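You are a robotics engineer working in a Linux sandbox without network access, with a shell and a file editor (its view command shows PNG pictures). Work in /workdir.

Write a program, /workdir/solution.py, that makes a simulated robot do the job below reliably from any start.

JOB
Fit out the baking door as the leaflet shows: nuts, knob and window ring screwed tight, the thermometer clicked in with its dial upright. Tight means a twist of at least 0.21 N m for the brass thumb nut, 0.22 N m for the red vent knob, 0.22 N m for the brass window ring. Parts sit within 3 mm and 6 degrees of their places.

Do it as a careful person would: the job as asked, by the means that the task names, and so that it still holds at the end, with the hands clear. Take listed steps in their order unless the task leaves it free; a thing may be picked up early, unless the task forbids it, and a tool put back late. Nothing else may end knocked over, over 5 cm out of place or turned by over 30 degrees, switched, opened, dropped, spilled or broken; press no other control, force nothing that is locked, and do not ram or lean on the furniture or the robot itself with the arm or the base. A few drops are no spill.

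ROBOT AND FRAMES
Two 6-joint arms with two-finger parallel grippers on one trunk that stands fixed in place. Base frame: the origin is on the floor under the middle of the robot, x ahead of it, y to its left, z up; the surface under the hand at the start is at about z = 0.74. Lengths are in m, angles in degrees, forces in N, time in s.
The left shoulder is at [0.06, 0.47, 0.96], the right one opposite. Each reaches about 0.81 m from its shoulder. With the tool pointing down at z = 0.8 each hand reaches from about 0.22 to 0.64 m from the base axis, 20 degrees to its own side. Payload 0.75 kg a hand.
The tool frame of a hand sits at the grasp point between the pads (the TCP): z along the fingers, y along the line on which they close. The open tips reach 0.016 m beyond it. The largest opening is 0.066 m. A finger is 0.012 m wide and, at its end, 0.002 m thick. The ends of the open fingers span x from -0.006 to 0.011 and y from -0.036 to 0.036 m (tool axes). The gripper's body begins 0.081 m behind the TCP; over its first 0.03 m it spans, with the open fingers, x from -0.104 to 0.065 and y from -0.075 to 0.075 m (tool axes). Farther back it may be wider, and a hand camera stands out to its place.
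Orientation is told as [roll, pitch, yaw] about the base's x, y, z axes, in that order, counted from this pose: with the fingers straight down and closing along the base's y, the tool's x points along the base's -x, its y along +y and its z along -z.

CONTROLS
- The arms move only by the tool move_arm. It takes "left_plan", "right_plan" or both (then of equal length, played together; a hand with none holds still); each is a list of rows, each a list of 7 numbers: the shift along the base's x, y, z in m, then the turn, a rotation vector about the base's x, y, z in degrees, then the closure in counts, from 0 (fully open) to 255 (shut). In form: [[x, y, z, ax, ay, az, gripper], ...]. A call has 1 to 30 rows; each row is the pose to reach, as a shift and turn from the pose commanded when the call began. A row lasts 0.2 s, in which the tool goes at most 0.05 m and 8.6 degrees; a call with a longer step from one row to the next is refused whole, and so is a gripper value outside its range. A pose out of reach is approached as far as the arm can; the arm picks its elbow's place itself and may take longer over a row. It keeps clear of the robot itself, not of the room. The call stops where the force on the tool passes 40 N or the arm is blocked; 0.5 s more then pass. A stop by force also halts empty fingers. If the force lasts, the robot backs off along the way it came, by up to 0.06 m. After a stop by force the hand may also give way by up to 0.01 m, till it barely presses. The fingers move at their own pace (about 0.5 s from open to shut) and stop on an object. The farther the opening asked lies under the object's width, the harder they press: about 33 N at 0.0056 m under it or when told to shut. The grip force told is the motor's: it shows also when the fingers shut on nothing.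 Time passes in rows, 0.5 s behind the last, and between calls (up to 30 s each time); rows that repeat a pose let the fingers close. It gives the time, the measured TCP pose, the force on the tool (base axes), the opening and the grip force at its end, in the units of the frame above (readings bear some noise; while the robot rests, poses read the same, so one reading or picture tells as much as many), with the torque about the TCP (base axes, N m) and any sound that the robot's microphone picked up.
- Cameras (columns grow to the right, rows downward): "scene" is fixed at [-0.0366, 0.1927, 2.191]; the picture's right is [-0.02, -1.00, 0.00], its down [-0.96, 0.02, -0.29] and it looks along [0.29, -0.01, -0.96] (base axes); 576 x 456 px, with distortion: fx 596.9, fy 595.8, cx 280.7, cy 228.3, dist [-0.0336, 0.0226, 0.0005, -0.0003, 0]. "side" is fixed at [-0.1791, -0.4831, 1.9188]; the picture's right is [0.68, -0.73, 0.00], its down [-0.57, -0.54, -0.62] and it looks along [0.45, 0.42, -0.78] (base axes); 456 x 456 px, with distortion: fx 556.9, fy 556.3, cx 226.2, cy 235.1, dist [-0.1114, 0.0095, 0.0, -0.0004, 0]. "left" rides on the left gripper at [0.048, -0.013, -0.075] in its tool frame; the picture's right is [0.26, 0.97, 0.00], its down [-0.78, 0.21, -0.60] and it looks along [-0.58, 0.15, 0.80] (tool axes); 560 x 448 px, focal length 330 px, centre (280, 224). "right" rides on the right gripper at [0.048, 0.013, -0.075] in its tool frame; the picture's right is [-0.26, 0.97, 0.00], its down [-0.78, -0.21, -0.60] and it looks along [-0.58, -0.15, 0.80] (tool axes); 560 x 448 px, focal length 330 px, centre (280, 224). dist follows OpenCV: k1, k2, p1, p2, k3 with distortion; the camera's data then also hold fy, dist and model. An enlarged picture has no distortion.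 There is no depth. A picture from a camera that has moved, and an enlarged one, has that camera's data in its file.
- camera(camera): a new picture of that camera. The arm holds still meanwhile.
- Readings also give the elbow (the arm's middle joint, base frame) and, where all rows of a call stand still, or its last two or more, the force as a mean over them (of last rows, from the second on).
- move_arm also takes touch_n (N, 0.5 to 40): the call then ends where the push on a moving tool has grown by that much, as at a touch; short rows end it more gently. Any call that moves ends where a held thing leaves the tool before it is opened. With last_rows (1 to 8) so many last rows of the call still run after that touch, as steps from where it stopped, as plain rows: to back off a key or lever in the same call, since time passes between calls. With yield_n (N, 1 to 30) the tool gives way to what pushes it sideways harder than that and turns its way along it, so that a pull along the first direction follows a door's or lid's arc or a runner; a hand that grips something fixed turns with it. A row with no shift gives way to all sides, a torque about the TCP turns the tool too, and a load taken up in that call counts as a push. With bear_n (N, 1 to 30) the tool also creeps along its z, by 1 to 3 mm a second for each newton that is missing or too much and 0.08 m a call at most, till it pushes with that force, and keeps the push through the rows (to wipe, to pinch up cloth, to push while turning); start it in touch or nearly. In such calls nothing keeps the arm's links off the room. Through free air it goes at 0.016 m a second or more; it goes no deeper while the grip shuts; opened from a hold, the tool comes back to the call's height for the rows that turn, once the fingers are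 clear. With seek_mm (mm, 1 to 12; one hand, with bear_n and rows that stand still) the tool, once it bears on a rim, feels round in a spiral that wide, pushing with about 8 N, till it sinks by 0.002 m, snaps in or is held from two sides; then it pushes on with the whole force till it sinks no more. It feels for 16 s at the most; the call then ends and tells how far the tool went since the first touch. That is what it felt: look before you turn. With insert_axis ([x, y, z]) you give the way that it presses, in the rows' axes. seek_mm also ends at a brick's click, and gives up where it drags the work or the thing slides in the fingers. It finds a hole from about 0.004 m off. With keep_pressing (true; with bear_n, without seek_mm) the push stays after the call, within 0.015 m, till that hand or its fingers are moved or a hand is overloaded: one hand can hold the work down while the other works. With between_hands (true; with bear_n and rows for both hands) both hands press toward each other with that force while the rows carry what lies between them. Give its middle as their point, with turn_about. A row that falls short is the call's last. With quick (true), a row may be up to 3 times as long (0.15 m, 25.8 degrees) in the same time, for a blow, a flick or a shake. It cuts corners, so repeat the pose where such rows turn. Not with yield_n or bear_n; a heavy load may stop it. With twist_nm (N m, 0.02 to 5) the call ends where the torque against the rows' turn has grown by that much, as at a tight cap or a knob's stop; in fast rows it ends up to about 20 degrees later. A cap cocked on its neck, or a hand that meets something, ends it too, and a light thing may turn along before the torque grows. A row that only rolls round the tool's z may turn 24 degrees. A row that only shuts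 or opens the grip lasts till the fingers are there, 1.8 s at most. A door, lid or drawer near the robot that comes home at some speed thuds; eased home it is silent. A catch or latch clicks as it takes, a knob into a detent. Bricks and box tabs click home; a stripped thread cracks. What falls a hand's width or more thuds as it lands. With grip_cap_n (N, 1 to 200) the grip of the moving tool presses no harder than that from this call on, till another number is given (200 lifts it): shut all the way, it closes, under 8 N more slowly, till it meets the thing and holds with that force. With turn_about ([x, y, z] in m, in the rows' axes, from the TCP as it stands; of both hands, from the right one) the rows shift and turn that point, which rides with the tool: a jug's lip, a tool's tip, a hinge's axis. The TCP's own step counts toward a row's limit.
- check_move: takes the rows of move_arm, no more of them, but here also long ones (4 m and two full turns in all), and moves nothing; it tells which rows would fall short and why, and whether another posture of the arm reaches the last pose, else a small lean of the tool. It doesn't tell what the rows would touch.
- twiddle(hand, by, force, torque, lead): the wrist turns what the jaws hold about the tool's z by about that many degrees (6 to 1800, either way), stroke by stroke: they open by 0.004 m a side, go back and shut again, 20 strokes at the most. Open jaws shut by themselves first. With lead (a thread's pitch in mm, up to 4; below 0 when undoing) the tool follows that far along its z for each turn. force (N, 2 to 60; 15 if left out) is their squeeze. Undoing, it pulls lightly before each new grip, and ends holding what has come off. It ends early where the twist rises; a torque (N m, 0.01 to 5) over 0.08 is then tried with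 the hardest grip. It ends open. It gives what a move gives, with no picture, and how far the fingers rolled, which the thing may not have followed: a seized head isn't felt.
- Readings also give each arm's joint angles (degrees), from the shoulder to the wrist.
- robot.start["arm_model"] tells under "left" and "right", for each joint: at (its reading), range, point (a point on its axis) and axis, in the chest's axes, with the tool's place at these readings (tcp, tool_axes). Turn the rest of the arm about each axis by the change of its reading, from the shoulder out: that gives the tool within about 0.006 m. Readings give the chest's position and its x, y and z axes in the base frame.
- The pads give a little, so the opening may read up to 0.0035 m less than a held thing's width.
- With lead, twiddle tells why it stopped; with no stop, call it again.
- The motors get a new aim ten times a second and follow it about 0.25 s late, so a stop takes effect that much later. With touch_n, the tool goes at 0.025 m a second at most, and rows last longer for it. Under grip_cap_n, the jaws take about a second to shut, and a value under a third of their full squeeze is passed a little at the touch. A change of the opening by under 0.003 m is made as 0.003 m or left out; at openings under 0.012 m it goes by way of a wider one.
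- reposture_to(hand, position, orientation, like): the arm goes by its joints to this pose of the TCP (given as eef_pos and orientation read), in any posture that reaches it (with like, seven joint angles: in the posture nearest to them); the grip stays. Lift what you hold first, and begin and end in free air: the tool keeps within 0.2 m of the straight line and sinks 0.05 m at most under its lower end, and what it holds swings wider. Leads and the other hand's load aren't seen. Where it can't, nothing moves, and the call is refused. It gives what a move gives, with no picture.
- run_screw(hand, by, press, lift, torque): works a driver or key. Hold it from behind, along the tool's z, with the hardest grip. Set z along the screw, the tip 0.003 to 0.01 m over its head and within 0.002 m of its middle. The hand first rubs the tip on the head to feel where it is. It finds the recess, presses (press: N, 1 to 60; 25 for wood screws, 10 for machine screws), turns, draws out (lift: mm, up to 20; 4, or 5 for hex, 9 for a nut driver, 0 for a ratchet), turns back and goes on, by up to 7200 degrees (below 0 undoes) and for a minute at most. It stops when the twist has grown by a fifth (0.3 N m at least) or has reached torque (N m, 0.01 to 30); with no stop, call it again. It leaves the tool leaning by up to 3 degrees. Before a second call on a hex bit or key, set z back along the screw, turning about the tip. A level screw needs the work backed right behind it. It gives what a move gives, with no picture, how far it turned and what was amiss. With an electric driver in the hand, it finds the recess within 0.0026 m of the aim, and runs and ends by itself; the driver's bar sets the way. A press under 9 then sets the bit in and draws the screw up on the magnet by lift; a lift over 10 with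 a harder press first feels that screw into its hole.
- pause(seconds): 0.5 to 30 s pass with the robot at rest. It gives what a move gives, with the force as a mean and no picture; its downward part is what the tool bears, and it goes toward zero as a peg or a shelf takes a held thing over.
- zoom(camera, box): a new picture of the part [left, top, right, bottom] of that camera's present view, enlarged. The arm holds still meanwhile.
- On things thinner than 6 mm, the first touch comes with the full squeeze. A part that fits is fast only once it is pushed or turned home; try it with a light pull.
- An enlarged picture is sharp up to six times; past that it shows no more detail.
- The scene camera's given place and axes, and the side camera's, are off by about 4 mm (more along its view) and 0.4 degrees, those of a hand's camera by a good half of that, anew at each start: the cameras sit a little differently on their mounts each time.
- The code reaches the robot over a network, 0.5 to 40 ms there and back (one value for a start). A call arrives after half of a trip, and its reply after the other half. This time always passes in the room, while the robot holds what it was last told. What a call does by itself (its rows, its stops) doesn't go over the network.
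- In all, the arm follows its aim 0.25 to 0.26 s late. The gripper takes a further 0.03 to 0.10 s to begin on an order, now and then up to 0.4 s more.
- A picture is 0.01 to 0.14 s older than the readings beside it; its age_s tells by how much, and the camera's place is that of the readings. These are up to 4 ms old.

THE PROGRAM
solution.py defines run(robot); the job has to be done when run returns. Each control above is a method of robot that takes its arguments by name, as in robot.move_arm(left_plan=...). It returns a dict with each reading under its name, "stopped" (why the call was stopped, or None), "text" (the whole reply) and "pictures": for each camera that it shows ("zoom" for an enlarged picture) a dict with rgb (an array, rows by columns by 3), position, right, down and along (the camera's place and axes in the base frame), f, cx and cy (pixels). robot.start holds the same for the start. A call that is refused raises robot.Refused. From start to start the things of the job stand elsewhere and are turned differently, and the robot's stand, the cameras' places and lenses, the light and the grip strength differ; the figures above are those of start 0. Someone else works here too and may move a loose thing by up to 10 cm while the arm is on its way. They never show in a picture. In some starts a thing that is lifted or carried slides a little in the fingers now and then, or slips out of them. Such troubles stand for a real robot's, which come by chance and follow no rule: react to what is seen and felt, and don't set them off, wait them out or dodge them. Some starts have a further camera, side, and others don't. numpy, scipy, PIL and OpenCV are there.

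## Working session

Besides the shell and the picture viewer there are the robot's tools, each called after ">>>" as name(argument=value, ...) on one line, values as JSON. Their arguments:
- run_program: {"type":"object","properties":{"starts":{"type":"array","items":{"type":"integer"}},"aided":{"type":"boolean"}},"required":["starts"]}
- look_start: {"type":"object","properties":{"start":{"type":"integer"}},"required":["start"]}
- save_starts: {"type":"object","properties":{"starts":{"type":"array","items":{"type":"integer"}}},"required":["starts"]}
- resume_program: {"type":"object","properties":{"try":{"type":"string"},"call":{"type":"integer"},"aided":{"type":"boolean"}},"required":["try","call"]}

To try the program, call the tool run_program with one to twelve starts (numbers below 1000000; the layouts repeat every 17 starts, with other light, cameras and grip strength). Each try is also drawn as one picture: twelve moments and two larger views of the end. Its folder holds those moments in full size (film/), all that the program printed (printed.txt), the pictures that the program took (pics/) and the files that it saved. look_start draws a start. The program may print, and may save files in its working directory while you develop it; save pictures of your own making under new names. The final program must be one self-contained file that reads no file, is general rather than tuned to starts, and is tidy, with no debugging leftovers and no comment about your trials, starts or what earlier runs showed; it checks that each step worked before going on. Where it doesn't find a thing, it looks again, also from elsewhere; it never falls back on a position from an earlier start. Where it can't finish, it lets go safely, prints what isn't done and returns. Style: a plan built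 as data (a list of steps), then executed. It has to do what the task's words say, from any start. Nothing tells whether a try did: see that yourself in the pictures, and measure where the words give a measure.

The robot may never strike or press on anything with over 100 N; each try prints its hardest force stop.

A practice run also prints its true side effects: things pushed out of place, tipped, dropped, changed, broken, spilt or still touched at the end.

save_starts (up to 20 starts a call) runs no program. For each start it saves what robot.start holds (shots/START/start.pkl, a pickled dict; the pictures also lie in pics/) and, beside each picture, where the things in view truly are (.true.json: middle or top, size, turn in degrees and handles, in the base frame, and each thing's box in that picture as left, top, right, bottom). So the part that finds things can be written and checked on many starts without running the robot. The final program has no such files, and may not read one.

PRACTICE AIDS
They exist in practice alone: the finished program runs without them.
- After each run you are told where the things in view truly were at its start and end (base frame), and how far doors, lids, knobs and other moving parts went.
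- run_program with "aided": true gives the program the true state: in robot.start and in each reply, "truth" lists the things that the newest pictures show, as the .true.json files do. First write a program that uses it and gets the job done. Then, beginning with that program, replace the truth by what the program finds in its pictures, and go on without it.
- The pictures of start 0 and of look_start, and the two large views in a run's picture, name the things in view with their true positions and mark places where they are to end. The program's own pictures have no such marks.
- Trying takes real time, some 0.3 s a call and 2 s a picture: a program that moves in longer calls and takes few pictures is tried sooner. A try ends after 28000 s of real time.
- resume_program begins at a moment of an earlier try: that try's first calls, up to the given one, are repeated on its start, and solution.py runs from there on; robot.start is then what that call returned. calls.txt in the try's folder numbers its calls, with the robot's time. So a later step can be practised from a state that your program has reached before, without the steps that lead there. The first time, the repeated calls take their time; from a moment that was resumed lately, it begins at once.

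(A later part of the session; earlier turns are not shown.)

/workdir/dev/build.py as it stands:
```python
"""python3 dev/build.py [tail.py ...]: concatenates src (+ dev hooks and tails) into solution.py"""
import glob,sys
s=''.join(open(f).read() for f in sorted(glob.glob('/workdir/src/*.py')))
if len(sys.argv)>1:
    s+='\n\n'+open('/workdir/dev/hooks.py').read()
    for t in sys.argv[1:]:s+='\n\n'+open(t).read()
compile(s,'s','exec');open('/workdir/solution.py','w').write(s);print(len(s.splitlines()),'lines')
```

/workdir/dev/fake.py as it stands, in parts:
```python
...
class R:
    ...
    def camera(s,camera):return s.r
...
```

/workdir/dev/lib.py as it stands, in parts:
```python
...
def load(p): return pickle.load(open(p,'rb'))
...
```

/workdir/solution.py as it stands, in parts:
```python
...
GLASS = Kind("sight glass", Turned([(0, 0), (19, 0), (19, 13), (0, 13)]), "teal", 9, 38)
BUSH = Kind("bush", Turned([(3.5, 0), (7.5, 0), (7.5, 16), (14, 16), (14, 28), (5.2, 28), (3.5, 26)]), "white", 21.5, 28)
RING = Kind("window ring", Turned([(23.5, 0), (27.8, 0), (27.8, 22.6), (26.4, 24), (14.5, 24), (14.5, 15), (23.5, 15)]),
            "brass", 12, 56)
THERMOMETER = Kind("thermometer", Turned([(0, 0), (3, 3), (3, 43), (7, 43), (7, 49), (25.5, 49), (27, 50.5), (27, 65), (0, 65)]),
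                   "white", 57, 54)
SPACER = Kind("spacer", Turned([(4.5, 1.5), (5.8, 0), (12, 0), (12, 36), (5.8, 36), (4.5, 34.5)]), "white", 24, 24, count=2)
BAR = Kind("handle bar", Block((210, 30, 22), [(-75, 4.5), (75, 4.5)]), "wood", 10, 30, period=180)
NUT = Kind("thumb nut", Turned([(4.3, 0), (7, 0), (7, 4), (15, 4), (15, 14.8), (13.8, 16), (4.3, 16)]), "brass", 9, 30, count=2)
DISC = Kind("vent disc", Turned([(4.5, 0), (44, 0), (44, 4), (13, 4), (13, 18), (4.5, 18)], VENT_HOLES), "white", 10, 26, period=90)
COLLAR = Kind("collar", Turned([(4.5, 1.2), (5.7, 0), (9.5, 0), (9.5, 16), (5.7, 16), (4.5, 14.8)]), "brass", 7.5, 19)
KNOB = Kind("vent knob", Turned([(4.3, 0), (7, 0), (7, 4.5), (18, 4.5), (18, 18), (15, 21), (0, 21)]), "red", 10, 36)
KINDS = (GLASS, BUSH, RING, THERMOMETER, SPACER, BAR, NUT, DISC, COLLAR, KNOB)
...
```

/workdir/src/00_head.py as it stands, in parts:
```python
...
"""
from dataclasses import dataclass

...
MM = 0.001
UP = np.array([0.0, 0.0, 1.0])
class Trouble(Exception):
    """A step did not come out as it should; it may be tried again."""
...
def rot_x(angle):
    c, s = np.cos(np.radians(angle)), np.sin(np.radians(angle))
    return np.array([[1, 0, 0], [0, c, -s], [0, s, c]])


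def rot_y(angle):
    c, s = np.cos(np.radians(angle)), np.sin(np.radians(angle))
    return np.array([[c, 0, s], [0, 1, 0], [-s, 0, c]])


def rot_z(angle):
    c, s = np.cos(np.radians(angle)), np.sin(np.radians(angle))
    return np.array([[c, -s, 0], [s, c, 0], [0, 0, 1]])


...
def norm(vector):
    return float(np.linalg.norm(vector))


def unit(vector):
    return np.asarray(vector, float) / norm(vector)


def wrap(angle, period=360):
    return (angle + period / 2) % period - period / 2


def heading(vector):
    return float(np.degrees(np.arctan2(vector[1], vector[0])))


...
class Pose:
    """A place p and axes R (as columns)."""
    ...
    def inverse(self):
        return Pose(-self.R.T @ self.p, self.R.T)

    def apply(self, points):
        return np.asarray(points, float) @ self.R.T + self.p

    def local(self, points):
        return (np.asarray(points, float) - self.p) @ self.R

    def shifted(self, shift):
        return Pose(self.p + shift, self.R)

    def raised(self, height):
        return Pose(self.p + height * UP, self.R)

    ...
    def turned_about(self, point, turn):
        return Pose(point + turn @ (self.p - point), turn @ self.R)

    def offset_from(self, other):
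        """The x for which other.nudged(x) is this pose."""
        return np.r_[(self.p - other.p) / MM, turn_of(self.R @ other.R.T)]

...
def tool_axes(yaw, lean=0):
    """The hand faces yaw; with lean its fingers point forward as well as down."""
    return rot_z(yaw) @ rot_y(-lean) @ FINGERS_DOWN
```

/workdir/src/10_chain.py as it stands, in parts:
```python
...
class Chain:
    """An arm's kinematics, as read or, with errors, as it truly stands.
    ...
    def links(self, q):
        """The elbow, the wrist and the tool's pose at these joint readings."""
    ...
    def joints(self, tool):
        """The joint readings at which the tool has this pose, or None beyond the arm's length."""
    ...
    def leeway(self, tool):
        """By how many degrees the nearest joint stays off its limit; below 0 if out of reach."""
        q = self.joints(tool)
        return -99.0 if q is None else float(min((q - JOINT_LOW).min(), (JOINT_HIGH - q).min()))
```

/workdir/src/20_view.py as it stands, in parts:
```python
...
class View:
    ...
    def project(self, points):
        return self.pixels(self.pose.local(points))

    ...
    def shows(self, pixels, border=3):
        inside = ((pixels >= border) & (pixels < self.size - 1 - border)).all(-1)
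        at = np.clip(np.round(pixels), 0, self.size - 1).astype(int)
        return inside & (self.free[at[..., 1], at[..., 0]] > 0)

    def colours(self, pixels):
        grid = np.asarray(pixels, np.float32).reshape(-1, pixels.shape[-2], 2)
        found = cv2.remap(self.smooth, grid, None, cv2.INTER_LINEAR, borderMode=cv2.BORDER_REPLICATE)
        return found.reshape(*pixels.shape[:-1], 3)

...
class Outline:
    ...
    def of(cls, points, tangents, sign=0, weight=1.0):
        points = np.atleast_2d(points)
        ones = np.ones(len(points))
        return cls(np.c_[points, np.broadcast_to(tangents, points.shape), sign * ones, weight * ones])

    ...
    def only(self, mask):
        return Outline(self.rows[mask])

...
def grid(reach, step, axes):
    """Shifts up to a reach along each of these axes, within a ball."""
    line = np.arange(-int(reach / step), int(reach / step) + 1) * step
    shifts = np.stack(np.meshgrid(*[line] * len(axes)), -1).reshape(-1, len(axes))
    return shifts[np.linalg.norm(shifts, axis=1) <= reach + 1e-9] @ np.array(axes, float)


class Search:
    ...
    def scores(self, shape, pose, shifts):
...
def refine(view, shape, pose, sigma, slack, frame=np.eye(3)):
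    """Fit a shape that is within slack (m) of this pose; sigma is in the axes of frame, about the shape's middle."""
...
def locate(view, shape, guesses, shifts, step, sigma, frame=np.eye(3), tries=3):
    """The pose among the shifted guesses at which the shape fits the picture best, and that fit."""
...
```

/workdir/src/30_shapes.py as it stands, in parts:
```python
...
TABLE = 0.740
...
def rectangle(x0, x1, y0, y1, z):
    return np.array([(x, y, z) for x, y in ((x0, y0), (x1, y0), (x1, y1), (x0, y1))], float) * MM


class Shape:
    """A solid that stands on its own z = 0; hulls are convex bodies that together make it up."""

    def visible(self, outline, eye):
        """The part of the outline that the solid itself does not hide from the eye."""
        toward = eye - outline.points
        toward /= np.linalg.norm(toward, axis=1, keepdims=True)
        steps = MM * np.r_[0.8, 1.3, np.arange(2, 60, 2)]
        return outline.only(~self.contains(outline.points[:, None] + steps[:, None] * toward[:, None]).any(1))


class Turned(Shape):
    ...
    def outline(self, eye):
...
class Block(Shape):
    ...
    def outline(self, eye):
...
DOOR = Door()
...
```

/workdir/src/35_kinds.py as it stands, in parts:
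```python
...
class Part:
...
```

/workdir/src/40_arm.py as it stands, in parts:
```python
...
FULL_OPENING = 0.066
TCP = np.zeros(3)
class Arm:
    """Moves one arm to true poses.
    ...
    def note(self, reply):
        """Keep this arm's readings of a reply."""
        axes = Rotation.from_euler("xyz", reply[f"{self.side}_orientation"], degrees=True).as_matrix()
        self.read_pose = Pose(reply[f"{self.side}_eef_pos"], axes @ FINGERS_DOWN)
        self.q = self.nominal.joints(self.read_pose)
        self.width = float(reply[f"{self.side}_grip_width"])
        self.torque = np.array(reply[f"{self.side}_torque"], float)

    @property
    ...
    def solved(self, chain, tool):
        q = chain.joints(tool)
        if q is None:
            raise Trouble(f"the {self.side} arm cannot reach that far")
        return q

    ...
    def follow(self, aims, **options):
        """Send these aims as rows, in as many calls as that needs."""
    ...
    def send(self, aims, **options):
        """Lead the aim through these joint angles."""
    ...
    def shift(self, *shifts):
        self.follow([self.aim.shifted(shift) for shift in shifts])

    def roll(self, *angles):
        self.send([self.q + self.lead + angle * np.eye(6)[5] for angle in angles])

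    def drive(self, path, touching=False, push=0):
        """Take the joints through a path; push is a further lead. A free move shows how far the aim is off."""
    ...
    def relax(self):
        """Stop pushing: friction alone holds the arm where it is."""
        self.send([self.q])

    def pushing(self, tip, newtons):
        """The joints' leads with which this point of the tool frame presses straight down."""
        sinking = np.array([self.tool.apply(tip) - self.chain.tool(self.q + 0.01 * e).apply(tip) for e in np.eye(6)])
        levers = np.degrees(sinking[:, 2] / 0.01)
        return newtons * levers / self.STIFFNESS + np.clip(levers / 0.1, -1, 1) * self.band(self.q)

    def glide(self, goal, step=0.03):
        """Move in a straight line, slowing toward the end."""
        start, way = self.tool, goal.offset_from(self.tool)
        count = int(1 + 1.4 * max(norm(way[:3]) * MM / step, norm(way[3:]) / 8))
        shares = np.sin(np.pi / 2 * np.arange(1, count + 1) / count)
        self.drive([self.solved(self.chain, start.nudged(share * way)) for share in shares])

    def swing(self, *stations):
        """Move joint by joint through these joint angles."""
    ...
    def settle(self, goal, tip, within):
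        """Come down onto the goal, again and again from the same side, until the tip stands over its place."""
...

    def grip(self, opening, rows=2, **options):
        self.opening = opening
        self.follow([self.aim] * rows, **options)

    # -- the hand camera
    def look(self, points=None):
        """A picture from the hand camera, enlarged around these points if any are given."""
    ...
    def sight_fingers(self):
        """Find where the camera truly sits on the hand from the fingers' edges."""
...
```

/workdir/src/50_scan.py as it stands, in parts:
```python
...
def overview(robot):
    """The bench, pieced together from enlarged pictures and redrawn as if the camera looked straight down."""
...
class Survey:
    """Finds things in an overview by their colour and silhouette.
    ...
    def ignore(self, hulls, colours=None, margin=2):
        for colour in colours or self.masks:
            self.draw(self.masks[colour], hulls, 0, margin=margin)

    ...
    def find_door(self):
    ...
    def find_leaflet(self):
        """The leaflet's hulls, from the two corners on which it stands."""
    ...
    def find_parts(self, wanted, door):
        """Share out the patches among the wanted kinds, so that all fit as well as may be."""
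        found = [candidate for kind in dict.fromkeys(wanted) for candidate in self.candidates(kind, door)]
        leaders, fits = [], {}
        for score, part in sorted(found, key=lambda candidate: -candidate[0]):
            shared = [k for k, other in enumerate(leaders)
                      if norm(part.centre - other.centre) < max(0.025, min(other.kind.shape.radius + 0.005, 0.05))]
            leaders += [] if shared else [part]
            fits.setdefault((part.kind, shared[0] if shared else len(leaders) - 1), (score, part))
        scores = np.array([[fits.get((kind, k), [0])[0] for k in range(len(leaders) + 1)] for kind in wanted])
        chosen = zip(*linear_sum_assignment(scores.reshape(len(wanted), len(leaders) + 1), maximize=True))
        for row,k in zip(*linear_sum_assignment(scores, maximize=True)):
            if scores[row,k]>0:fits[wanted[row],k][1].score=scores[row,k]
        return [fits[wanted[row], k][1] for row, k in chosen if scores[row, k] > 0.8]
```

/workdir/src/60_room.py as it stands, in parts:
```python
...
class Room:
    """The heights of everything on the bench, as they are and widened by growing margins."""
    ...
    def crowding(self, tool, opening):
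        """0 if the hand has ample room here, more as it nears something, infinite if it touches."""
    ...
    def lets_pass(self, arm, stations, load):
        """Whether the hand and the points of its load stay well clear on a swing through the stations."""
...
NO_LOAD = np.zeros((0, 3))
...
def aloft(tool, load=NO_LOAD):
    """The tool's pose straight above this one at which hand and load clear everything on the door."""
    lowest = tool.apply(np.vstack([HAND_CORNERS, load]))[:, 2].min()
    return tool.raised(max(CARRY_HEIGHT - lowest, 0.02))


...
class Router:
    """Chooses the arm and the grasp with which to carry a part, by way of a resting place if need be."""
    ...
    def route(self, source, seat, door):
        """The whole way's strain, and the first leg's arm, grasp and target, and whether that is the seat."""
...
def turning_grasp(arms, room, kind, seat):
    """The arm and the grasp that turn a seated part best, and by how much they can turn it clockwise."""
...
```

```bash
cd /workdir; python3 - <<'E'
import json,glob
for n in (0,17,3,20,37,11,28,12,29,14,31,16,33):
    T=json.load(open(f'shots/{n}/pics/000_scene.true.json'))['things']
    print(n,[(t['name'].split()[-1],[round(c,3) for c in t['centre']],t.get('yaw'),t.get('tilt')) for t in T if 'therm' in t['name'] or 'door' in t['name'] or 'bush' in t['name']])
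E
```

```text
0 [('bush', [0.367, -0.202, 0.754], -124.0, 0), ('thermometer', [0.332, 0.56, 0.756], 158.0, 64), ('door', [0.395, 0.19, 0.791], -90.0, 0)]
17 [('bush', [0.367, -0.202, 0.754], -124.0, 0), ('thermometer', [0.332, 0.56, 0.756], 158.0, 64), ('door', [0.395, 0.19, 0.791], -90.0, 0)]
3 [('bush', [0.686, -0.171, 0.754], 99.0, 0), ('thermometer', [0.352, 0.455, 0.767], -10.0, 90), ('door', [0.395, 0.09, 0.791], -90.0, 0)]
20 [('bush', [0.686, -0.171, 0.754], 99.0, 0), ('thermometer', [0.352, 0.455, 0.767], -10.0, 90), ('door', [0.395, 0.09, 0.791], -90.0, 0)]
37 [('bush', [0.686, -0.171, 0.754], 99.0, 0), ('thermometer', [0.352, 0.455, 0.767], -10.0, 90), ('door', [0.395, 0.09, 0.791], -90.0, 0)]
11 [('bush', [0.661, -0.16, 0.754], 170.0, 0), ('thermometer', [0.46, 0.485, 0.778], -90.0, 0), ('door', [0.495, 0.09, 0.791], -90.0, 0)]
28 [('bush', [0.661, -0.16, 0.754], 170.0, 0), ('thermometer', [0.46, 0.485, 0.778], -90.0, 0), ('door', [0.495, 0.09, 0.791], -90.0, 0)]
12 [('bush', [0.41, -0.37, 0.754], 56.0, 0), ('thermometer', [0.395, 0.511, 0.756], -48.0, 64), ('door', [0.395, 0.09, 0.791], -90.0, 0)]
29 [('bush', [0.41, -0.37, 0.754], 56.0, 0), ('thermometer', [0.395, 0.511, 0.756], -48.0, 64), ('door', [0.395, 0.09, 0.791], -90.0, 0)]
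14 [('bush', [0.46, -0.349, 0.754], -40.0, 0), ('thermometer', [0.34, 0.45, 0.767], 99.0, 90), ('door', [0.445, 0.14, 0.791], -90.0, 0)]
31 [('bush', [0.46, -0.349, 0.754], -40.0, 0), ('thermometer', [0.34, 0.45, 0.767], 99.0, 90), ('door', [0.445, 0.14, 0.791], -90.0, 0)]
16 [('bush', [0.454, -0.236, 0.754], 75.0, 0), ('thermometer', [0.364, 0.413, 0.767], -9.0, 90), ('door', [0.395, 0.09, 0.791], -90.0, 0)]
33 [('bush', [0.454, -0.236, 0.754], 75.0, 0), ('thermometer', [0.364, 0.413, 0.767], -9.0, 90), ('door', [0.395, 0.09, 0.791], -90.0, 0)]
```

```bash
cd /workdir; python3 - <<'E'
import re
s=open('src/50_scan.py').read()
s=s.replace('''        for row,k in zip(*linear_sum_assignment(scores, maximize=True)):
            if scores[row,k]>0:fits[wanted[row],k][1].score=scores[row,k]
''','')
open('src/50_scan.py','w').write(s)
s=open('src/00_head.py').read()
s=s.replace('from dataclasses import dataclass','from copy import copy\nfrom dataclasses import dataclass')
open('src/00_head.py','w').write(s)
s=open('src/30_shapes.py').read()
s=s.replace('''convex bodies that together make it up."""

''','''convex bodies that together make it up."""
    hidden = -1.0

    def sunk(self, depth):
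        """The solid as it shows when it stands this deep in a socket."""
        shown = copy(self)
        shown.hidden = depth - 0.1 * MM
        return shown

''')
s=s.replace('''        toward = eye - outline.points
''','''        outline = outline.only(outline.points[:, 2] > self.hidden)
        toward = eye - outline.points
''')
open('src/30_shapes.py','w').write(s)
s=open('src/40_arm.py').read()
s=s.replace('''    def grip(self, opening, rows=2, **options):
        self.opening = opening
        self.follow([self.aim] * rows, **options)
''','''    def press(self, tip, newtons, wiggle=0):
        """Press straight down for a moment, rolling to and fro by wiggle."""
        lead, push = self.lead, self.pushing(tip, newtons)
        rising = [self.q + lead + share * (push - lead) for share in (0.4, 0.7, 1)]
        self.send(rising + [rising[-1] + turn * wiggle * np.eye(6)[5] for turn in (1, -1, 0)])

    def open(self, opening):
        self.opening = opening
        self.follow([self.aim])

    def shut(self, force=200):
        self.opening = 0
        self.follow([self.aim] * 2, grip_cap_n=force)
''')
s=s.replace('''        self.torque = np.array(reply[f"{self.side}_torque"], float)
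''','''        self.twist = -float(self.read_pose.R[:, 2] @ reply[f"{self.side}_torque"])
''')
s=s.replace('''    def roll(self, *angles):
        self.send([self.q + self.lead + angle * np.eye(6)[5] for angle in angles])

''','''    def slide(self, way):
        """Shift in short rows."""
        self.shift(*np.linspace(0, 1, int(2 + norm(way) / (4 * MM)))[1:, None] * way)

''')
open('src/40_arm.py','w').write(s)
E
cat > src/70_hands.py <<'E'


# ---------------------------------------------------------------------------------- handling

LEVEL = ([1, 0, 0], [0, 1, 0])
HOVER = 0.05


def rise(arm, load=NO_LOAD):
    """Lift the hand till it clears everything; where that is too far, draw it toward the shoulder too."""
    goal = aloft(arm.tool, load)
    if goal.p[2] - arm.tool.p[2] > 0.021:
        inward = unit((arm.shoulder - goal.p) * [1, 1, 0])
        goals = (goal.shifted(reach * inward) for reach in np.arange(0, 0.12, 0.01))
        arm.glide(next((goal for goal in goals if arm.chain.leeway(goal) > -5), goal))


def drawn_back(arm, q):
    """Joint angles with the hand turned as it is, but higher up and at a middling reach."""
    _, wrist, tool = arm.chain.links(q)
    drawn = arm.shoulder + rot_z(q[0]) @ [0.38, 0, max(wrist[2] - arm.shoulder[2] + 0.06, 0.2)]
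    back = arm.chain.joints(tool.shifted(drawn - wrist))
    return q if back is None else back


def travel(arm, room, tool, load=NO_LOAD):
    """Rise clear of everything and swing to above this pose."""
    rise(arm, load)
    goal = arm.solved(arm.chain, aloft(tool, load))
    first, second = (drawn_back(arm, q) for q in (arm.q, goal))
    ways = ([goal], [first, goal], [second, goal], [first, second, goal])
    arm.swing(*next((way for way in ways if room.lets_pass(arm, way, load)), ways[-1]))


def hover(arm, room, tool, height, load=NO_LOAD):
    """Go to at most this height above a pose."""
    travel(arm, room, tool, load)
    if arm.tool.p[2] > tool.p[2] + height + 0.01:
        arm.glide(tool.raised(height))


def park(arm, room):
    """Take the arm out to the side, where it hides nothing and is out of the other's way."""
    side = 78 * arm.outward
    tool = Pose(arm.shoulder + rot_z(side) @ [0.36, 0, 0.05], tool_axes(side))
    if norm(arm.miss(tool)) > 0.05:
        travel(arm, room, tool)


def calibrate(arm, room, door):
    """Look at the door with the hand turned in different ways until the arm's errors are known."""
    seen, fingers = 0, False
    for x, y, yaw, lean, roll, distance in ((-60, 60, 0, 15, 0, 0.33), (0, 0, 0, 12, 0, 0.29), (-20, 30, 65, 0, 15, 0.27),
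                                            (-20, 30, -70, 5, -15, 0.27), (-70, 90, 150, -5, 0, 0.28),
                                            (-40, 40, -140, -5, 0, 0.28), (40, 0, -15, 25, 0, 0.27),
                                            (-60, 80, 30, 10, -10, 0.3), (-60, 80, -30, 10, 10, 0.3)):
        target = door.apply([x * MM, y * MM * arm.outward, DOOR.TOP])
        axes = tool_axes(heading(target - arm.shoulder) + yaw, lean) @ rot_x(roll)
        eye = target - distance * axes @ arm.mount.R @ unit([0, -0.27, 1])
        tool = Pose(eye - axes @ arm.mount.p, axes)
        beyond = max(norm(tool.p - Chain.HAND * axes[:, 2] - arm.shoulder) - 0.56, 0)
        tool = tool.shifted(beyond * unit((arm.shoulder - tool.p) * [1, 1, 0]))
        if arm.chain.leeway(tool) < 0 or room.crowding(tool.raised(-0.03), FULL_OPENING):
            continue
        travel(arm, room, tool.raised(-0.02))
        fingers = fingers or arm.sight_fingers()
        seen += bool(arm.sight_door(door, rough=True))
        if seen >= 6 and fingers:
            break
    if seen < 4 or not fingers:
        raise Trouble(f"the {arm.side} camera could not make out the door")


def convincing(match):
    return match.share > 0.45 and match.count > 25


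def sight_loose(arm, part, reach=16 * MM):
    """Fit a part that rests near where it is thought to be."""
    kind, tipped = part.kind, 20 < part.pose.tilt < 160
    view = arm.look(np.vstack([np.vstack(part.hulls) + shift for shift in grid(reach, reach, LEVEL)]))
    turns = np.arange(-12, 13, 3) if kind.period or tipped else [0]
    guesses = [part.pose.turned_about(part.centre, rot_z(turn)) for turn in turns]
    tilting = 2 if tipped or kind is THERMOMETER else 0.3
    pose, match = locate(view, kind.shape, guesses, grid(reach, MM, LEVEL), MM, [5, 5, 1.5, tilting, tilting, 4])
    if not convincing(match):
        raise Trouble(f"the {kind.name} is not where it was")
    part.pose = pose


def sight_held(arm, kind, hold):
    """Fit the held part, which may have slid in the fingers; gives its pose in the tool frame."""
    corners = hold.apply(np.vstack(kind.shape.hulls))
    view = arm.look(arm.tool.apply(np.vstack([corners + shift for shift in grid(7 * MM, 7 * MM, np.eye(3))])))
    tool, sigma = arm.tool, [3, 0.7, 3, 1, 4, 2]
    pose, match = refine(view, kind.shape, tool @ hold, sigma, 1.5 * MM, tool.R)
    if match.share < 0.8:
        waist = hold.apply(kind.pinch * MM * UP)
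        guesses = [tool @ hold.turned_about(waist, rot_y(turn)) for turn in range(-24, 25, 4)]
        slid = locate(view, kind.shape, guesses, grid(12 * MM, 0.8 * MM, tool.R.T[[0, 2]]), 0.8 * MM, sigma, tool.R, 5)
        if slid[1].share > match.share + 0.08:
            pose, match = slid
    if not convincing(match):
        raise Trouble(f"the {kind.name} is not in the hand as it should be")
    return tool.inverse() @ pose


def straddle(arm, grasp, part):
    """Bring the open fingers down on both sides of the part."""
    tool = grasp.tool(part.pose)
    arm.opening = grasp.opening
    arm.settle(tool.raised(np.vstack(part.hulls)[:, 2].max() - part.waist[2] + 10 * MM), TCP, MM)
    for _ in range(3):
        miss = arm.miss(tool)
        if miss[2] < -0.7 * MM:
            arm.slide(miss * [0.5, 0.5, 1])
    if norm(arm.miss(tool)) > 4 * MM:
        raise Trouble(f"the fingers did not get round the {part.kind.name}")


def pinch(arm, grasp, force=200):
    arm.shut(force)
    if abs(arm.width - grasp.width + 1.2 * MM) > 3 * MM:
        raise Trouble(f"the fingers did not close on the {grasp.kind.name}")


def lower(arm, home, tip, entry, rest):
    """Feed a held part down its guide, pressing where it sticks above rest; gives how high above home it stops."""
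    forces, lag = [3, 6, 9], 0
    while True:
        miss = arm.miss(home, tip)
        step = np.clip(-miss[2] - rest, 4 * MM, 15 * MM) if -miss[2] < entry - 4 * MM else 4 * MM
        arm.slide(np.r_[miss[:2] / 2, -step])
        height = -arm.miss(home, tip)[2]
        lag = max(lag + step + miss[2] + height, 0)
        if height < -3 * MM:
            return height
        if lag > 5 * MM:
            if height < rest - MM or not forces or height > entry - 2 * MM and len(forces) < 3:
                return height
            arm.press(tip, forces.pop(0), wiggle=2)
            arm.send([arm.q + arm.pushing(tip, 0)])
            lag = 2 * MM


def let_go(arm, grasp):
    arm.relax()
    arm.open(grasp.opening)
    arm.glide(arm.tool.raised(min(HOVER, aloft(arm.tool).p[2] - arm.tool.p[2])), 0.015)
    arm.opening = FULL_OPENING


class Strokes:
    """A hand that turns a seated part about its upright axis; its angle runs clockwise from 0 to span."""

    def __init__(self, arm, grasp, span, part):
        self.arm, self.grasp, self.span, self.part, self.angle = arm, grasp, span, part, 0
        self.tip = grasp.tool(part.pose).local(part.waist)

    def tool(self, angle):
        return self.grasp.tool(self.part.pose @ Pose(R=rot_z(-angle)))

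    def turn_to(self, angle, push=None):
        """Turn the hand; with a push (N) it holds the part. Gives the twist that it then bears."""
        arm = self.arm
        lead = 0 if push is None else arm.pushing(self.tip, push)
        if self.grasp.lean == 0:
            start = arm.q + (arm.lead if push is None else np.r_[lead[:5], arm.lead[5]])
            arm.send([start, start + (angle - self.angle) * np.eye(6)[5]])
        else:
            angles = np.linspace(self.angle, angle, int(2 + abs(angle - self.angle) / 6))[1:]
            arm.drive([arm.solved(arm.chain, self.tool(angle)) for angle in angles], touching=push is not None,
                      push=0 if push is None else lead - arm.pushing(self.tip, 0))
        self.angle = angle
        return arm.twist / np.cos(np.radians(self.grasp.lean))

    def release(self):
        self.arm.relax()
        self.arm.open(self.grasp.opening)

    def grip_at(self, angle, force):
        if angle != self.angle:
            self.turn_to(angle)
        off = self.tool(angle).offset_from(self.arm.tool)
        if norm(self.arm.miss(self.tool(angle), self.tip)) > MM or norm(off[3:]) > 1.5:
            self.arm.settle(self.tool(angle), self.tip, 0.7 * MM)
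        pinch(self.arm, self.grasp, force)


def needle_heading(view, pose):
    """Where the red needle points on the dial of a thermometer at this pose, or None if it isn't seen."""
    cells = grid(21 * MM, 0.25 * MM, LEVEL)
    pixels = view.project(pose.apply(THERMOMETER.shape.height * UP) + cells)
    red, green, blue = view.colours(pixels[:, None])[:, 0].T + 2
    redness = np.log(2 * red / (green + blue))
    redness = np.maximum(redness - np.median(redness) - 0.15, 0) * view.shows(pixels)
    if np.count_nonzero(redness) < 80:
        return None
    middle = np.average(cells, axis=0, weights=redness)
    along = np.linalg.eigh(np.cov(cells[:, :2].T, aweights=redness))[1][:, 1]
    return heading(along * np.sign(along @ middle[:2]))
E
cat > src/80_job.py <<'E'


# ---------------------------------------------------------------------------------- the job

STAND = rectangle(-200, 185, -800, 800, 830)
NEEDLE_UPRIGHT = 121.5


@dataclass(eq=False)
class Fitting:
    """Where a part belongs on the door.

    The heights are in mm above its seat: at entry it meets its guide, and it rests no higher than
    rest until it is screwed or clicked home. Seated, it is hidden up to sunk.
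    """
    name: str
    kind: Kind
    seat: Pose
    entry: float
    rest: float = 2.5
    sunk: float = 0


@dataclass
class Load:
    """A part in a hand: its pose in the tool frame, and the pose from which it was taken."""
    arm: Arm
    grasp: Grasp
    part: Part
    hold: Pose
    origin: Pose

    @property
    def points(self):
        return self.hold.apply(np.vstack(self.part.kind.shape.hulls))


class Job:
    """What is known of the bench, and the actions that the plan is made of."""

    def __init__(self, robot):
        self.robot = robot
        self.arms = [Arm(robot, side) for side in ("left", "right")]
        self.door, self.load = None, None
        self.leaflet, self.holders, self.loose = [], [], []
        self.heights = {}

    def seated(self, fitting):
        return Part(fitting.kind, (self.door @ fitting.seat).raised(self.heights[fitting]))

    def fitted_hulls(self, but=None):
        return [hull for fitting in self.heights if fitting is not but for hull in self.seated(fitting).hulls]

    def room(self, but=None):
        """The room as it is, without this loose part or fitting."""
        hulls = [STAND] + self.leaflet + [holder.pose.p + HOLDER_PLATE for holder in self.holders]
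        hulls += [hull for part in self.holders + self.loose if part is not but for hull in part.hulls]
        return Room(hulls + self.fitted_hulls(but) + [self.door.apply(hull) for hull in DOOR.hulls if self.door])

    def clear_for(self, arm=None):
        for other in self.arms:
            if other is not arm:
                park(other, self.room())

    # -- seeing

    def survey(self):
        """Find the door and the loose parts with the fixed camera."""
        self.clear_for()
        survey = Survey(overview(self.robot))
        door = survey.find_door()
        if self.door is None or np.abs(door.apply(DOOR.rim) - self.door.apply(DOOR.rim)).max() > 1.5 * MM:
            self.door = door
        survey.ignore([door.apply(DOOR.rim)], ["any", "iron"])
        survey.ignore([door.apply(hull) for hull in DOOR.hulls[1:]] + self.fitted_hulls())
        self.leaflet = self.leaflet or survey.find_leaflet()
        survey.ignore(self.leaflet)
        self.holders = self.holders or survey.find_parts(HOLDERS, door)
        fitted = [fitting.kind for fitting in self.heights]
        self.loose = survey.find_parts([kind for kind in KINDS for _ in range(kind.count - fitted.count(kind))], door)
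        for part in self.loose:
            if part.kind is THERMOMETER and part.pose.tilt < 20:
                self.holders.append(Part(HOLDERS[0], part.pose))
                part.pose = part.pose.raised(6 * MM)

    def calibrate(self, side):
        arm = next(arm for arm in self.arms if arm.side == side)
        self.clear_for(arm)
        calibrate(arm, self.room(), self.door)

    def sight_door(self, arm):
        hiding = self.fitted_hulls() + [hull for part in self.loose for hull in part.hulls]
        if arm.sight_door(self.door, hiding) is False:
            raise Trouble("the door is not where it was")

    def sight_seated(self, arm, fitting):
        """Measure how high a part sits on its guide; gives the picture and the part's pose, or None."""
        part, shape = self.seated(fitting), fitting.kind.shape.sunk(fitting.sunk * MM)
        corners = np.vstack(part.hulls)
        corners = corners[corners[:, 2] > part.pose.p[2] + shape.hidden]
        view = arm.look(np.vstack([corners + shift for shift in grid(8 * MM, 8 * MM, np.eye(3))]))
        shifts = np.vstack([grid(0.7 * MM, 0.7 * MM, LEVEL) + rise * MM * UP for rise in np.arange(-7, 7.1, 0.5)])
        turns = np.arange(-42, 43, 6) if fitting.kind is DISC else [0]
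        guesses = [part.pose @ Pose(R=rot_z(turn)) for turn in turns]
        pose, match = locate(view, shape, guesses, shifts, 0.8 * MM, [0.3, 0.3, 3, 0.5, 0.5, 3])
        if not convincing(match):
            return None
        self.heights[fitting] += (pose.p - part.pose.p)[2]
        return view, pose

    # -- carrying

    def take(self, arm, grasp, part):
        room = self.room(part)
        self.clear_for(arm)
        hover(arm, room, grasp.tool(part.pose), HOVER)
        sight_loose(arm, part)
        if arm.chain.leeway(grasp.tool(part.pose)) < 0 or room.crowding(grasp.tool(part.pose), grasp.opening) == np.inf:
            return False
        straddle(arm, grasp, part)
        pinch(arm, grasp)
        hold = arm.tool.inverse() @ part.pose
        self.load = Load(arm, grasp, part, hold.shifted(hold.apply(part.kind.pinch * MM * UP) * [0, -1, 0]), part.pose)
        return True

    def put(self, target, entry=0, rest=2.5 * MM, on_door=False):
        """Set the load down at the target, by way of a guide that begins at entry; gives how high it stopped."""
        load, arm, kind = self.load, self.load.arm, self.load.part.kind
        room = self.room(load.part)
        hover(arm, room, (target @ load.hold.inverse()).raised(entry), 0.02, load.points)
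        for _ in range(4):
            load.hold = sight_held(arm, kind, load.hold)
            load.part.pose = arm.tool @ load.hold
            if on_door:
                self.sight_door(arm)
            home, tip = target @ load.hold.inverse(), load.hold.p
            arm.settle(home.raised(entry + 4 * MM), tip, 0.3 * MM if entry else 2 * MM)
            height = lower(arm, home, tip, entry, rest)
            if height < rest or not entry:
                load.part.pose, self.load = target, None
                let_go(arm, load.grasp)
                return height
            arm.relax()
            arm.glide(home.raised(entry + 0.015), 0.01)
        raise Trouble(f"the {kind.name} does not go in")

    def fetch(self, fitting):
        """Carry a part to its seat, by way of a resting place where one grasp won't do."""
        kind, seat = fitting.kind, self.door @ fitting.seat
        for _ in range(6):
            routes = [(Router(self.arms, self.room(part), kind).route(part.pose, seat, self.door), part)
                      for part in self.loose if part.kind is kind]
            if not routes:
                raise Trouble(f"no {kind.name} is to be seen")
            (cost, *leg), part = min(routes, key=lambda route: route[0][0])
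            if cost == np.inf:
                raise Trouble(f"no hand can bring the {kind.name} to its place")
            arm, grasp, target, last = leg
            if not self.take(arm, grasp, part):
                continue
            if last:
                self.heights[fitting] = self.put(target, fitting.entry * MM, fitting.rest * MM, on_door=True)
                self.loose.remove(part)
                return arm
            self.put(target)
        raise Trouble(f"the {kind.name} cannot be got hold of")

    def reach_for(self, fitting):
        """Get a hand ready above a seated part to turn it."""
        room = self.room(fitting)
        arm, grasp, span = turning_grasp(self.arms, room, fitting.kind, self.seated(fitting).pose)
        self.clear_for(arm)
        hover(arm, self.room(), grasp.tool(self.seated(fitting).pose), 0.035)
        self.sight_door(arm)
        return Strokes(arm, grasp, span, self.seated(fitting))

    # -- the plan's actions

    def fit(self, fitting):
        """Put a part in its place and see that it sits there."""
        if fitting not in self.heights:
            arm = self.fetch(fitting)
            self.sight_seated(arm, fitting)

    def screw(self, fitting, tight=0.36, force=12):
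        strokes = self.reach_for(fitting)
        arm = strokes.arm
        self.sight_seated(arm, fitting)
        strokes.part = self.seated(fitting)
        straddle(arm, strokes.grasp, strokes.part)
        turned, looked, twist = 0, 0, 0
        while turned < 3600:
            strokes.grip_at(0, force)
            while strokes.angle < strokes.span - 1 and twist < tight:
                step = min(15 if twist > 0.17 else 110 if self.heights[fitting] > 3 * MM else 45, strokes.span - strokes.angle)
                twist = strokes.turn_to(strokes.angle + step, 2 if turned < 360 else 0)
                turned += step
            if twist >= tight:
                break
            strokes.release()
            if turned > looked + 280:
                self.sight_seated(arm, fitting)
                strokes.part, looked = self.seated(fitting), turned
        let_go(arm, strokes.grasp)
        self.sight_seated(arm, fitting)
        if twist < tight or self.heights[fitting] > 2.5 * MM:
            raise Trouble(f"the {fitting.name} is not tight")

    def dial_error(self, arm, fitting):
        """By how much the dial has to be turned clockwise to stand upright."""
        seen = self.sight_seated(arm, fitting)
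        needle = needle_heading(*seen) if seen else None
        if needle is None:
            raise Trouble("the dial cannot be read")
        return wrap(needle - NEEDLE_UPRIGHT - self.door.yaw)

    def click(self, fitting):
        strokes = self.reach_for(fitting)
        arm = strokes.arm
        error = self.dial_error(arm, fitting)
        strokes.part = self.seated(fitting)
        straddle(arm, strokes.grasp, strokes.part)
        for _ in range(12):
            if abs(error) < 1.5:
                break
            turn = np.clip(error, -strokes.span, strokes.span)
            strokes.grip_at((strokes.span - turn) / 2, 12)
            strokes.turn_to(strokes.angle + turn, 0)
            strokes.release()
            error = self.dial_error(arm, fitting)
        strokes.part = self.seated(fitting)
        strokes.grip_at(strokes.span / 2, 200)
        arm.heard = ""
        for force in (5, 10, 15, 20, 26, 32):
            arm.press(strokes.tip, force)
            if "click" in arm.heard:
                break
        let_go(arm, strokes.grasp)
        self.dial_error(arm, fitting)
        if "click" not in arm.heard:
            raise Trouble("the thermometer did not click in")

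    def recover(self):
        """Set down what is held, get the hands clear and look at the bench anew."""
        if self.load and self.load.arm.width > self.load.grasp.width - 6 * MM:
            upright = self.load.part.kind is THERMOMETER and self.load.origin.tilt < 20
            self.put(self.load.origin, 44 * MM * upright)
        self.load = None
        for arm in self.arms:
            arm.relax()
            arm.open(min(arm.width + 14 * MM, FULL_OPENING))
            rise(arm)
            arm.opening = FULL_OPENING
        self.survey()
E
cat > src/90_plan.py <<'E'


# ---------------------------------------------------------------------------------- the leaflet

def seat(place, height=0, yaw=0):
    return Pose(place + height * MM * UP, rot_z(yaw))


WINDOW_GLASS = Fitting("sight glass", GLASS, seat(DOOR.WINDOW), entry=4, sunk=4)
SOCKET_BUSH = Fitting("bush", BUSH, seat(DOOR.SOCKET, -16), entry=16, sunk=16)
WINDOW_RING = Fitting("window ring", RING, seat(DOOR.WINDOW, -7), entry=15, rest=8.5)
DIAL = Fitting("thermometer", THERMOMETER, seat(DOOR.SOCKET, -32), entry=44, rest=9, sunk=44)
LEFT_SPACER = Fitting("left spacer", SPACER, seat(DOOR.STUDS[0]), entry=71)
RIGHT_SPACER = Fitting("right spacer", SPACER, seat(DOOR.STUDS[1]), entry=71)
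HANDLE = Fitting("handle bar", BAR, seat(DOOR.STUDS.mean(0), 36, 90), entry=13 + 22)
LEFT_NUT = Fitting("left thumb nut", NUT, seat(DOOR.STUDS[0], 58), entry=13, rest=10.5)
RIGHT_NUT = Fitting("right thumb nut", NUT, seat(DOOR.STUDS[1], 58), entry=13, rest=10.5)
VENT_DISC = Fitting("vent disc", DISC, seat(DOOR.VENT), entry=47)
VENT_COLLAR = Fitting("collar", COLLAR, seat(DOOR.VENT, 18), entry=29)
VENT_KNOB = Fitting("vent knob", KNOB, seat(DOOR.VENT, 34), entry=13, rest=10.5)

PLAN = [
    (Job.survey,),
    (Job.calibrate, "left"),
    (Job.calibrate, "right"),
    (Job.fit, WINDOW_GLASS),
    (Job.fit, SOCKET_BUSH),
    (Job.fit, WINDOW_RING),
    (Job.screw, WINDOW_RING),
    (Job.fit, DIAL),
    (Job.click, DIAL),
    (Job.fit, LEFT_SPACER),
    (Job.fit, RIGHT_SPACER),
    (Job.fit, HANDLE),
    (Job.fit, LEFT_NUT),
    (Job.screw, LEFT_NUT),
    (Job.fit, RIGHT_NUT),
    (Job.screw, RIGHT_NUT),
    (Job.fit, VENT_DISC),
    (Job.fit, VENT_COLLAR),
    (Job.fit, VENT_KNOB),
    (Job.screw, VENT_KNOB),
    (Job.clear_for,),
]
E
cat > dev/hooks.py <<'E'
import pickle as _pk, time as _time, traceback as _tb, sys as _sys
np.set_printoptions(precision=2, suppress=True, linewidth=220)
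_OUT = open('dev.txt', 'w'); _REC = []; _T = [0.0]; _N = [0]; _LAST = {}; _T0 = _time.time()
def log(*a):
    print('[%d %.0f]' % (_N[0], _T[0]), *a, file=_OUT, flush=True)
class Spy:
    def __init__(s, robot): s._r = robot; s.start = robot.start; s.Refused = robot.Refused
    def __getattr__(s, name):
        f = getattr(s._r, name)
        def g(**k):
            r = f(**k); _N[0] += 1
            if r.get('time') is not None: _T[0] = r['time']
            if name not in ('camera', 'zoom'):
                _LAST['r'] = r
                head = r['text'].split('time:')[0].strip(); tail = r['text'].split('chest axes')[-1].split('\n', 1)[1:]
                if head or r.get('stopped') or tail: log('  TEXT', name, r.get('stopped'), '|', head, '|', tail)
            if r.get('truth'): _LAST['truth'] = r['truth']
            return r
        return g
def _wrap(owner, name, after, before=None):
    f = owner[name] if isinstance(owner, dict) else getattr(owner, name)
    def g(*a, **k):
        if before: before(*a, **k)
        r = f(*a, **k)
        if after: after(r, *a, **k)
        return r
    g.__name__ = name; g.__doc__ = f.__doc__
    if isinstance(owner, dict): owner[name] = g
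    else: setattr(owner, name, g)
def _keep(tag, view, **more):
    _REC.append(dict(tag=tag, n=_N[0], png=cv2.imencode('.jpg', view.rgb, [cv2.IMWRITE_JPEG_QUALITY, 97])[1].tobytes(), f=view.f, c=view.centre, p=view.pose.p, R=view.pose.R, free=np.packbits(view.free), **more))
NAMES = {'long ceramic spacer': SPACER, 'wooden handle bar': BAR, 'steel vent disc': DISC, 'short brass collar': COLLAR, 'round sight glass': GLASS,
         'stepped ceramic bush': BUSH, 'brass thumb nut': NUT, 'red vent knob': KNOB, 'brass window ring': RING, 'oven thermometer': THERMOMETER}
def _true(kind):
    T = _LAST.get('truth') or []; d = [t for t in T if 'door' in t['name']]
    if d: _LAST['door'] = d[0]
    d = _LAST.get('door')
    return [((np.array(t['centre']) - [*d['centre'][:2], TABLE]) * 1e3, t['yaw'], t['tilt']) for t in T if NAMES.get(t['name']) is kind] if d else []
def _kind(shape): return [k for k in KINDS if k.shape.hulls is shape.hulls][0]
_DEPTH = [0]
def _fit_log(tag, r, view, shape, g):
    pose, m = r; kind = _kind(shape)
    log(tag, _sys._getframe(3).f_code.co_name, kind.name, 'share %.2f n %d sc %.2f' % (m.share, m.count, m.scatter), 'd', pose.offset_from(g), 'tilt %.1f' % pose.tilt, 'T', _true(kind))
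    _keep(kind.name, view, how=_sys._getframe(3).f_code.co_name, pp=pose.p, pR=pose.R, gp=g.p, gR=g.R, px=m.pixels(m.rows[:, :3], m.x) if m.count else None, good=m.good if m.count else None)
_wrap(globals(), 'locate', lambda r, view, shape, guesses, *a, **k: _fit_log('locate', r, view, shape, guesses[len(guesses) // 2]))
_wrap(globals(), 'refine', lambda r, view, shape, g, *a, **k: _fit_log('refine', r, view, shape, g) if _sys._getframe(2).f_code.co_name == 'sight_held' else None)
_sd = Arm.sight_door
def _sight_door(self, *a, **k):
    t = self.tool; r = _sd(self, *a, **k); log('door', self.side, r, self.tool.offset_from(t)); return r
Arm.sight_door = _sight_door
def _F(a): return np.array(_LAST['r'][a.side + '_ft_force'])
_wrap(Arm, 'glide', lambda r, self, goal, *a, **k: log('  glide', self.side[0], 'z %.1f' % (goal.p[2] * 1e3), 'miss', goal.offset_from(self.tool), 'w %.1f' % (self.width * 1e3)))
_wrap(Arm, 'settle', lambda r, self, goal, tip, w: log('  settle', self.miss(goal, tip) * 1e3, goal.offset_from(self.tool)[3:], 'q', self.q.round(0)))
_P = {}
def _b(self, *a, **k): _P['t'] = self.tool
_wrap(Arm, 'slide', lambda r, self, way: log('  slide', way * 1e3, 'went', self.tool.offset_from(_P['t']), 'F', _F(self)), _b)
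_wrap(Arm, 'press', lambda r, self, tip, n, **k: log('  press', n, 'went', self.tool.offset_from(_P['t']), 'F', _F(self)), _b)
_wrap(Arm, 'shut', lambda r, self, *a, **k: log('  shut', a, 'w %.1f' % (self.width * 1e3), _LAST['r'][self.side + '_grip_force'], 'went', self.tool.offset_from(_P['t'])), _b)
_wrap(Arm, 'swing', lambda r, self, *st: log('  swing', self.side[0], len(st), 'q', self.q.round(0), 'miss', self.chain.tool(st[-1]).offset_from(self.tool)))
_wrap(globals(), 'lower', lambda r, arm, home, tip, *a: log('lowered %.1f' % (r * 1e3), 'miss', arm.miss(home, tip) * 1e3, home.offset_from(arm.tool)[3:]))
_wrap(globals(), 'needle_heading', lambda r, *a: log('needle', r))
_wrap(globals(), 'turning_grasp', lambda r, *a: log('turning', r[0].side, r[1].yaw, r[1].lean, r[2]))
_wrap(Strokes, 'turn_to', lambda r, s, angle, push=None: log('  turn', '%.0f' % angle, push, 'twist %.3f' % r, 'lead %.2f' % s.arm.lead[5], 'miss', s.arm.miss(s.tool(angle), s.tip) * 1e3, s.tool(angle).offset_from(s.arm.tool)[3:], 'F', _F(s.arm), 'w %.1f' % (s.arm.width * 1e3)))
_wrap(Job, 'take', None, lambda s, arm, g, part: log('take', part.kind.name, arm.side, g.yaw, g.lean, g.roll, part.pose.p * 1e3, 'tilt %.0f' % part.pose.tilt))
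_wrap(Job, 'put', None, lambda s, t, *a, **k: log('put', s.door.local(t.p) * 1e3, 'yaw %.0f tilt %.0f' % (t.yaw, t.tilt)))
_wrap(Job, 'sight_seated', lambda r, s, arm, f: log('seated', f.name, r is not None, '%.1f' % (s.heights[f] * 1e3)))
_wrap(globals(), 'overview', lambda r, *a: _keep('overview', r))
def dump():
    _pk.dump(_REC, open('rec.pkl', 'wb'))
E
cat > dev/t1.py <<'E'
def run(robot):
    robot = Spy(robot); job = Job(robot); fails = []
    try:
        for action, *args in PLAN:
            name = action.__name__ + ' ' + ' '.join(getattr(a, 'name', a) for a in args)
            for attempt in range(3):
                log('=====', name, attempt, 'real %.0f' % (_time.time() - _T0))
                try:
                    if attempt: job.recover()
                    action(job, *args)
                    if action.__name__ == 'survey': log('door', job.door.p, job.door.yaw, [(p.kind.name, (p.pose.p * 1e3).round(), round(p.pose.tilt)) for p in job.loose + job.holders])
                    break
                except (Trouble, robot.Refused) as e:
                    log('TROUBLE', e); fails.append(name + ': ' + str(e)[:60])
            else:
                if action.__name__ in ('screw', 'click'): job.recover(); continue
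                break
            dump()
    except Exception: log(_tb.format_exc()); print(_tb.format_exc()[-500:])
    dump(); print(_N[0], 'calls', '%.0f s' % (_time.time() - _T0), fails)
E
python3 dev/build.py dev/t1.py; export OMP_NUM_THREADS=1; timeout 200 python3 dev/fake.py 1 2>&1 | tail -20; tail -20 /tmp/dev.txt | cut -c1-200
```

```text
1821 lines
left 30;left 7;right 30;right 2;left 19;left 12;left 12;left 20;left 20;left 10;left 21;left 19;left 20;left 30;left 6;right 30;right 12;right 17;right 25;right 23;right 30;right 21;)
    ~~~~~~~~~~~^^^^^^^^^^^^^^^^^^
  File "solution.py", line 737, in follow
    reply = self.robot.move_arm(**{f"{self.side}_plan": rows}, **options)
  File "solution.py", line 1741, in g
    r = f(**k); _N[0] += 1
  File "/workdir/dev/fake.py", line 15, in move_arm
    r=Rot.from_rotvec(Q[:,3:6],degrees=True);assert np.degrees((r[1:]*r[:-1].inv()).magnitude()).max()<=8.6
                                                    ^^^^^^^^^^^^^^^^^^^^^^^^^^^^^^^^^^^^^^^^^^^^^^^^^^^^^^^
AssertionError

43 calls 22 s []
  File "solution.py", line 1754, in g
    r = f(*a, **k)
  File "solution.py", line 805, in swing
    self.drive(path + [last])
    ~~~~~~~~~~^^^^^^^^^^^^^^^
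  File "solution.py", line 773, in drive
    self.send(aims)
    ~~~~~~~~~^^^^^^
  File "solution.py", line 753, in send
    self.follow(poses, **options)
    ~~~~~~~~~~~^^^^^^^^^^^^^^^^^^
  File "solution.py", line 737, in follow
    reply = self.robot.move_arm(**{f"{self.side}_plan": rows}, **options)
  File "solution.py", line 1741, in g
    r = f(**k); _N[0] += 1
  File "/workdir/dev/fake.py", line 15, in move_arm
    r=Rot.from_rotvec(Q[:,3:6],degrees=True);assert np.degrees((r[1:]*r[:-1].inv()).magnitude()).max()<=8.6
                                                    ^^^^^^^^^^^^^^^^^^^^^^^^^^^^^^^^^^^^^^^^^^^^^^^^^^^^^^^
AssertionError
```

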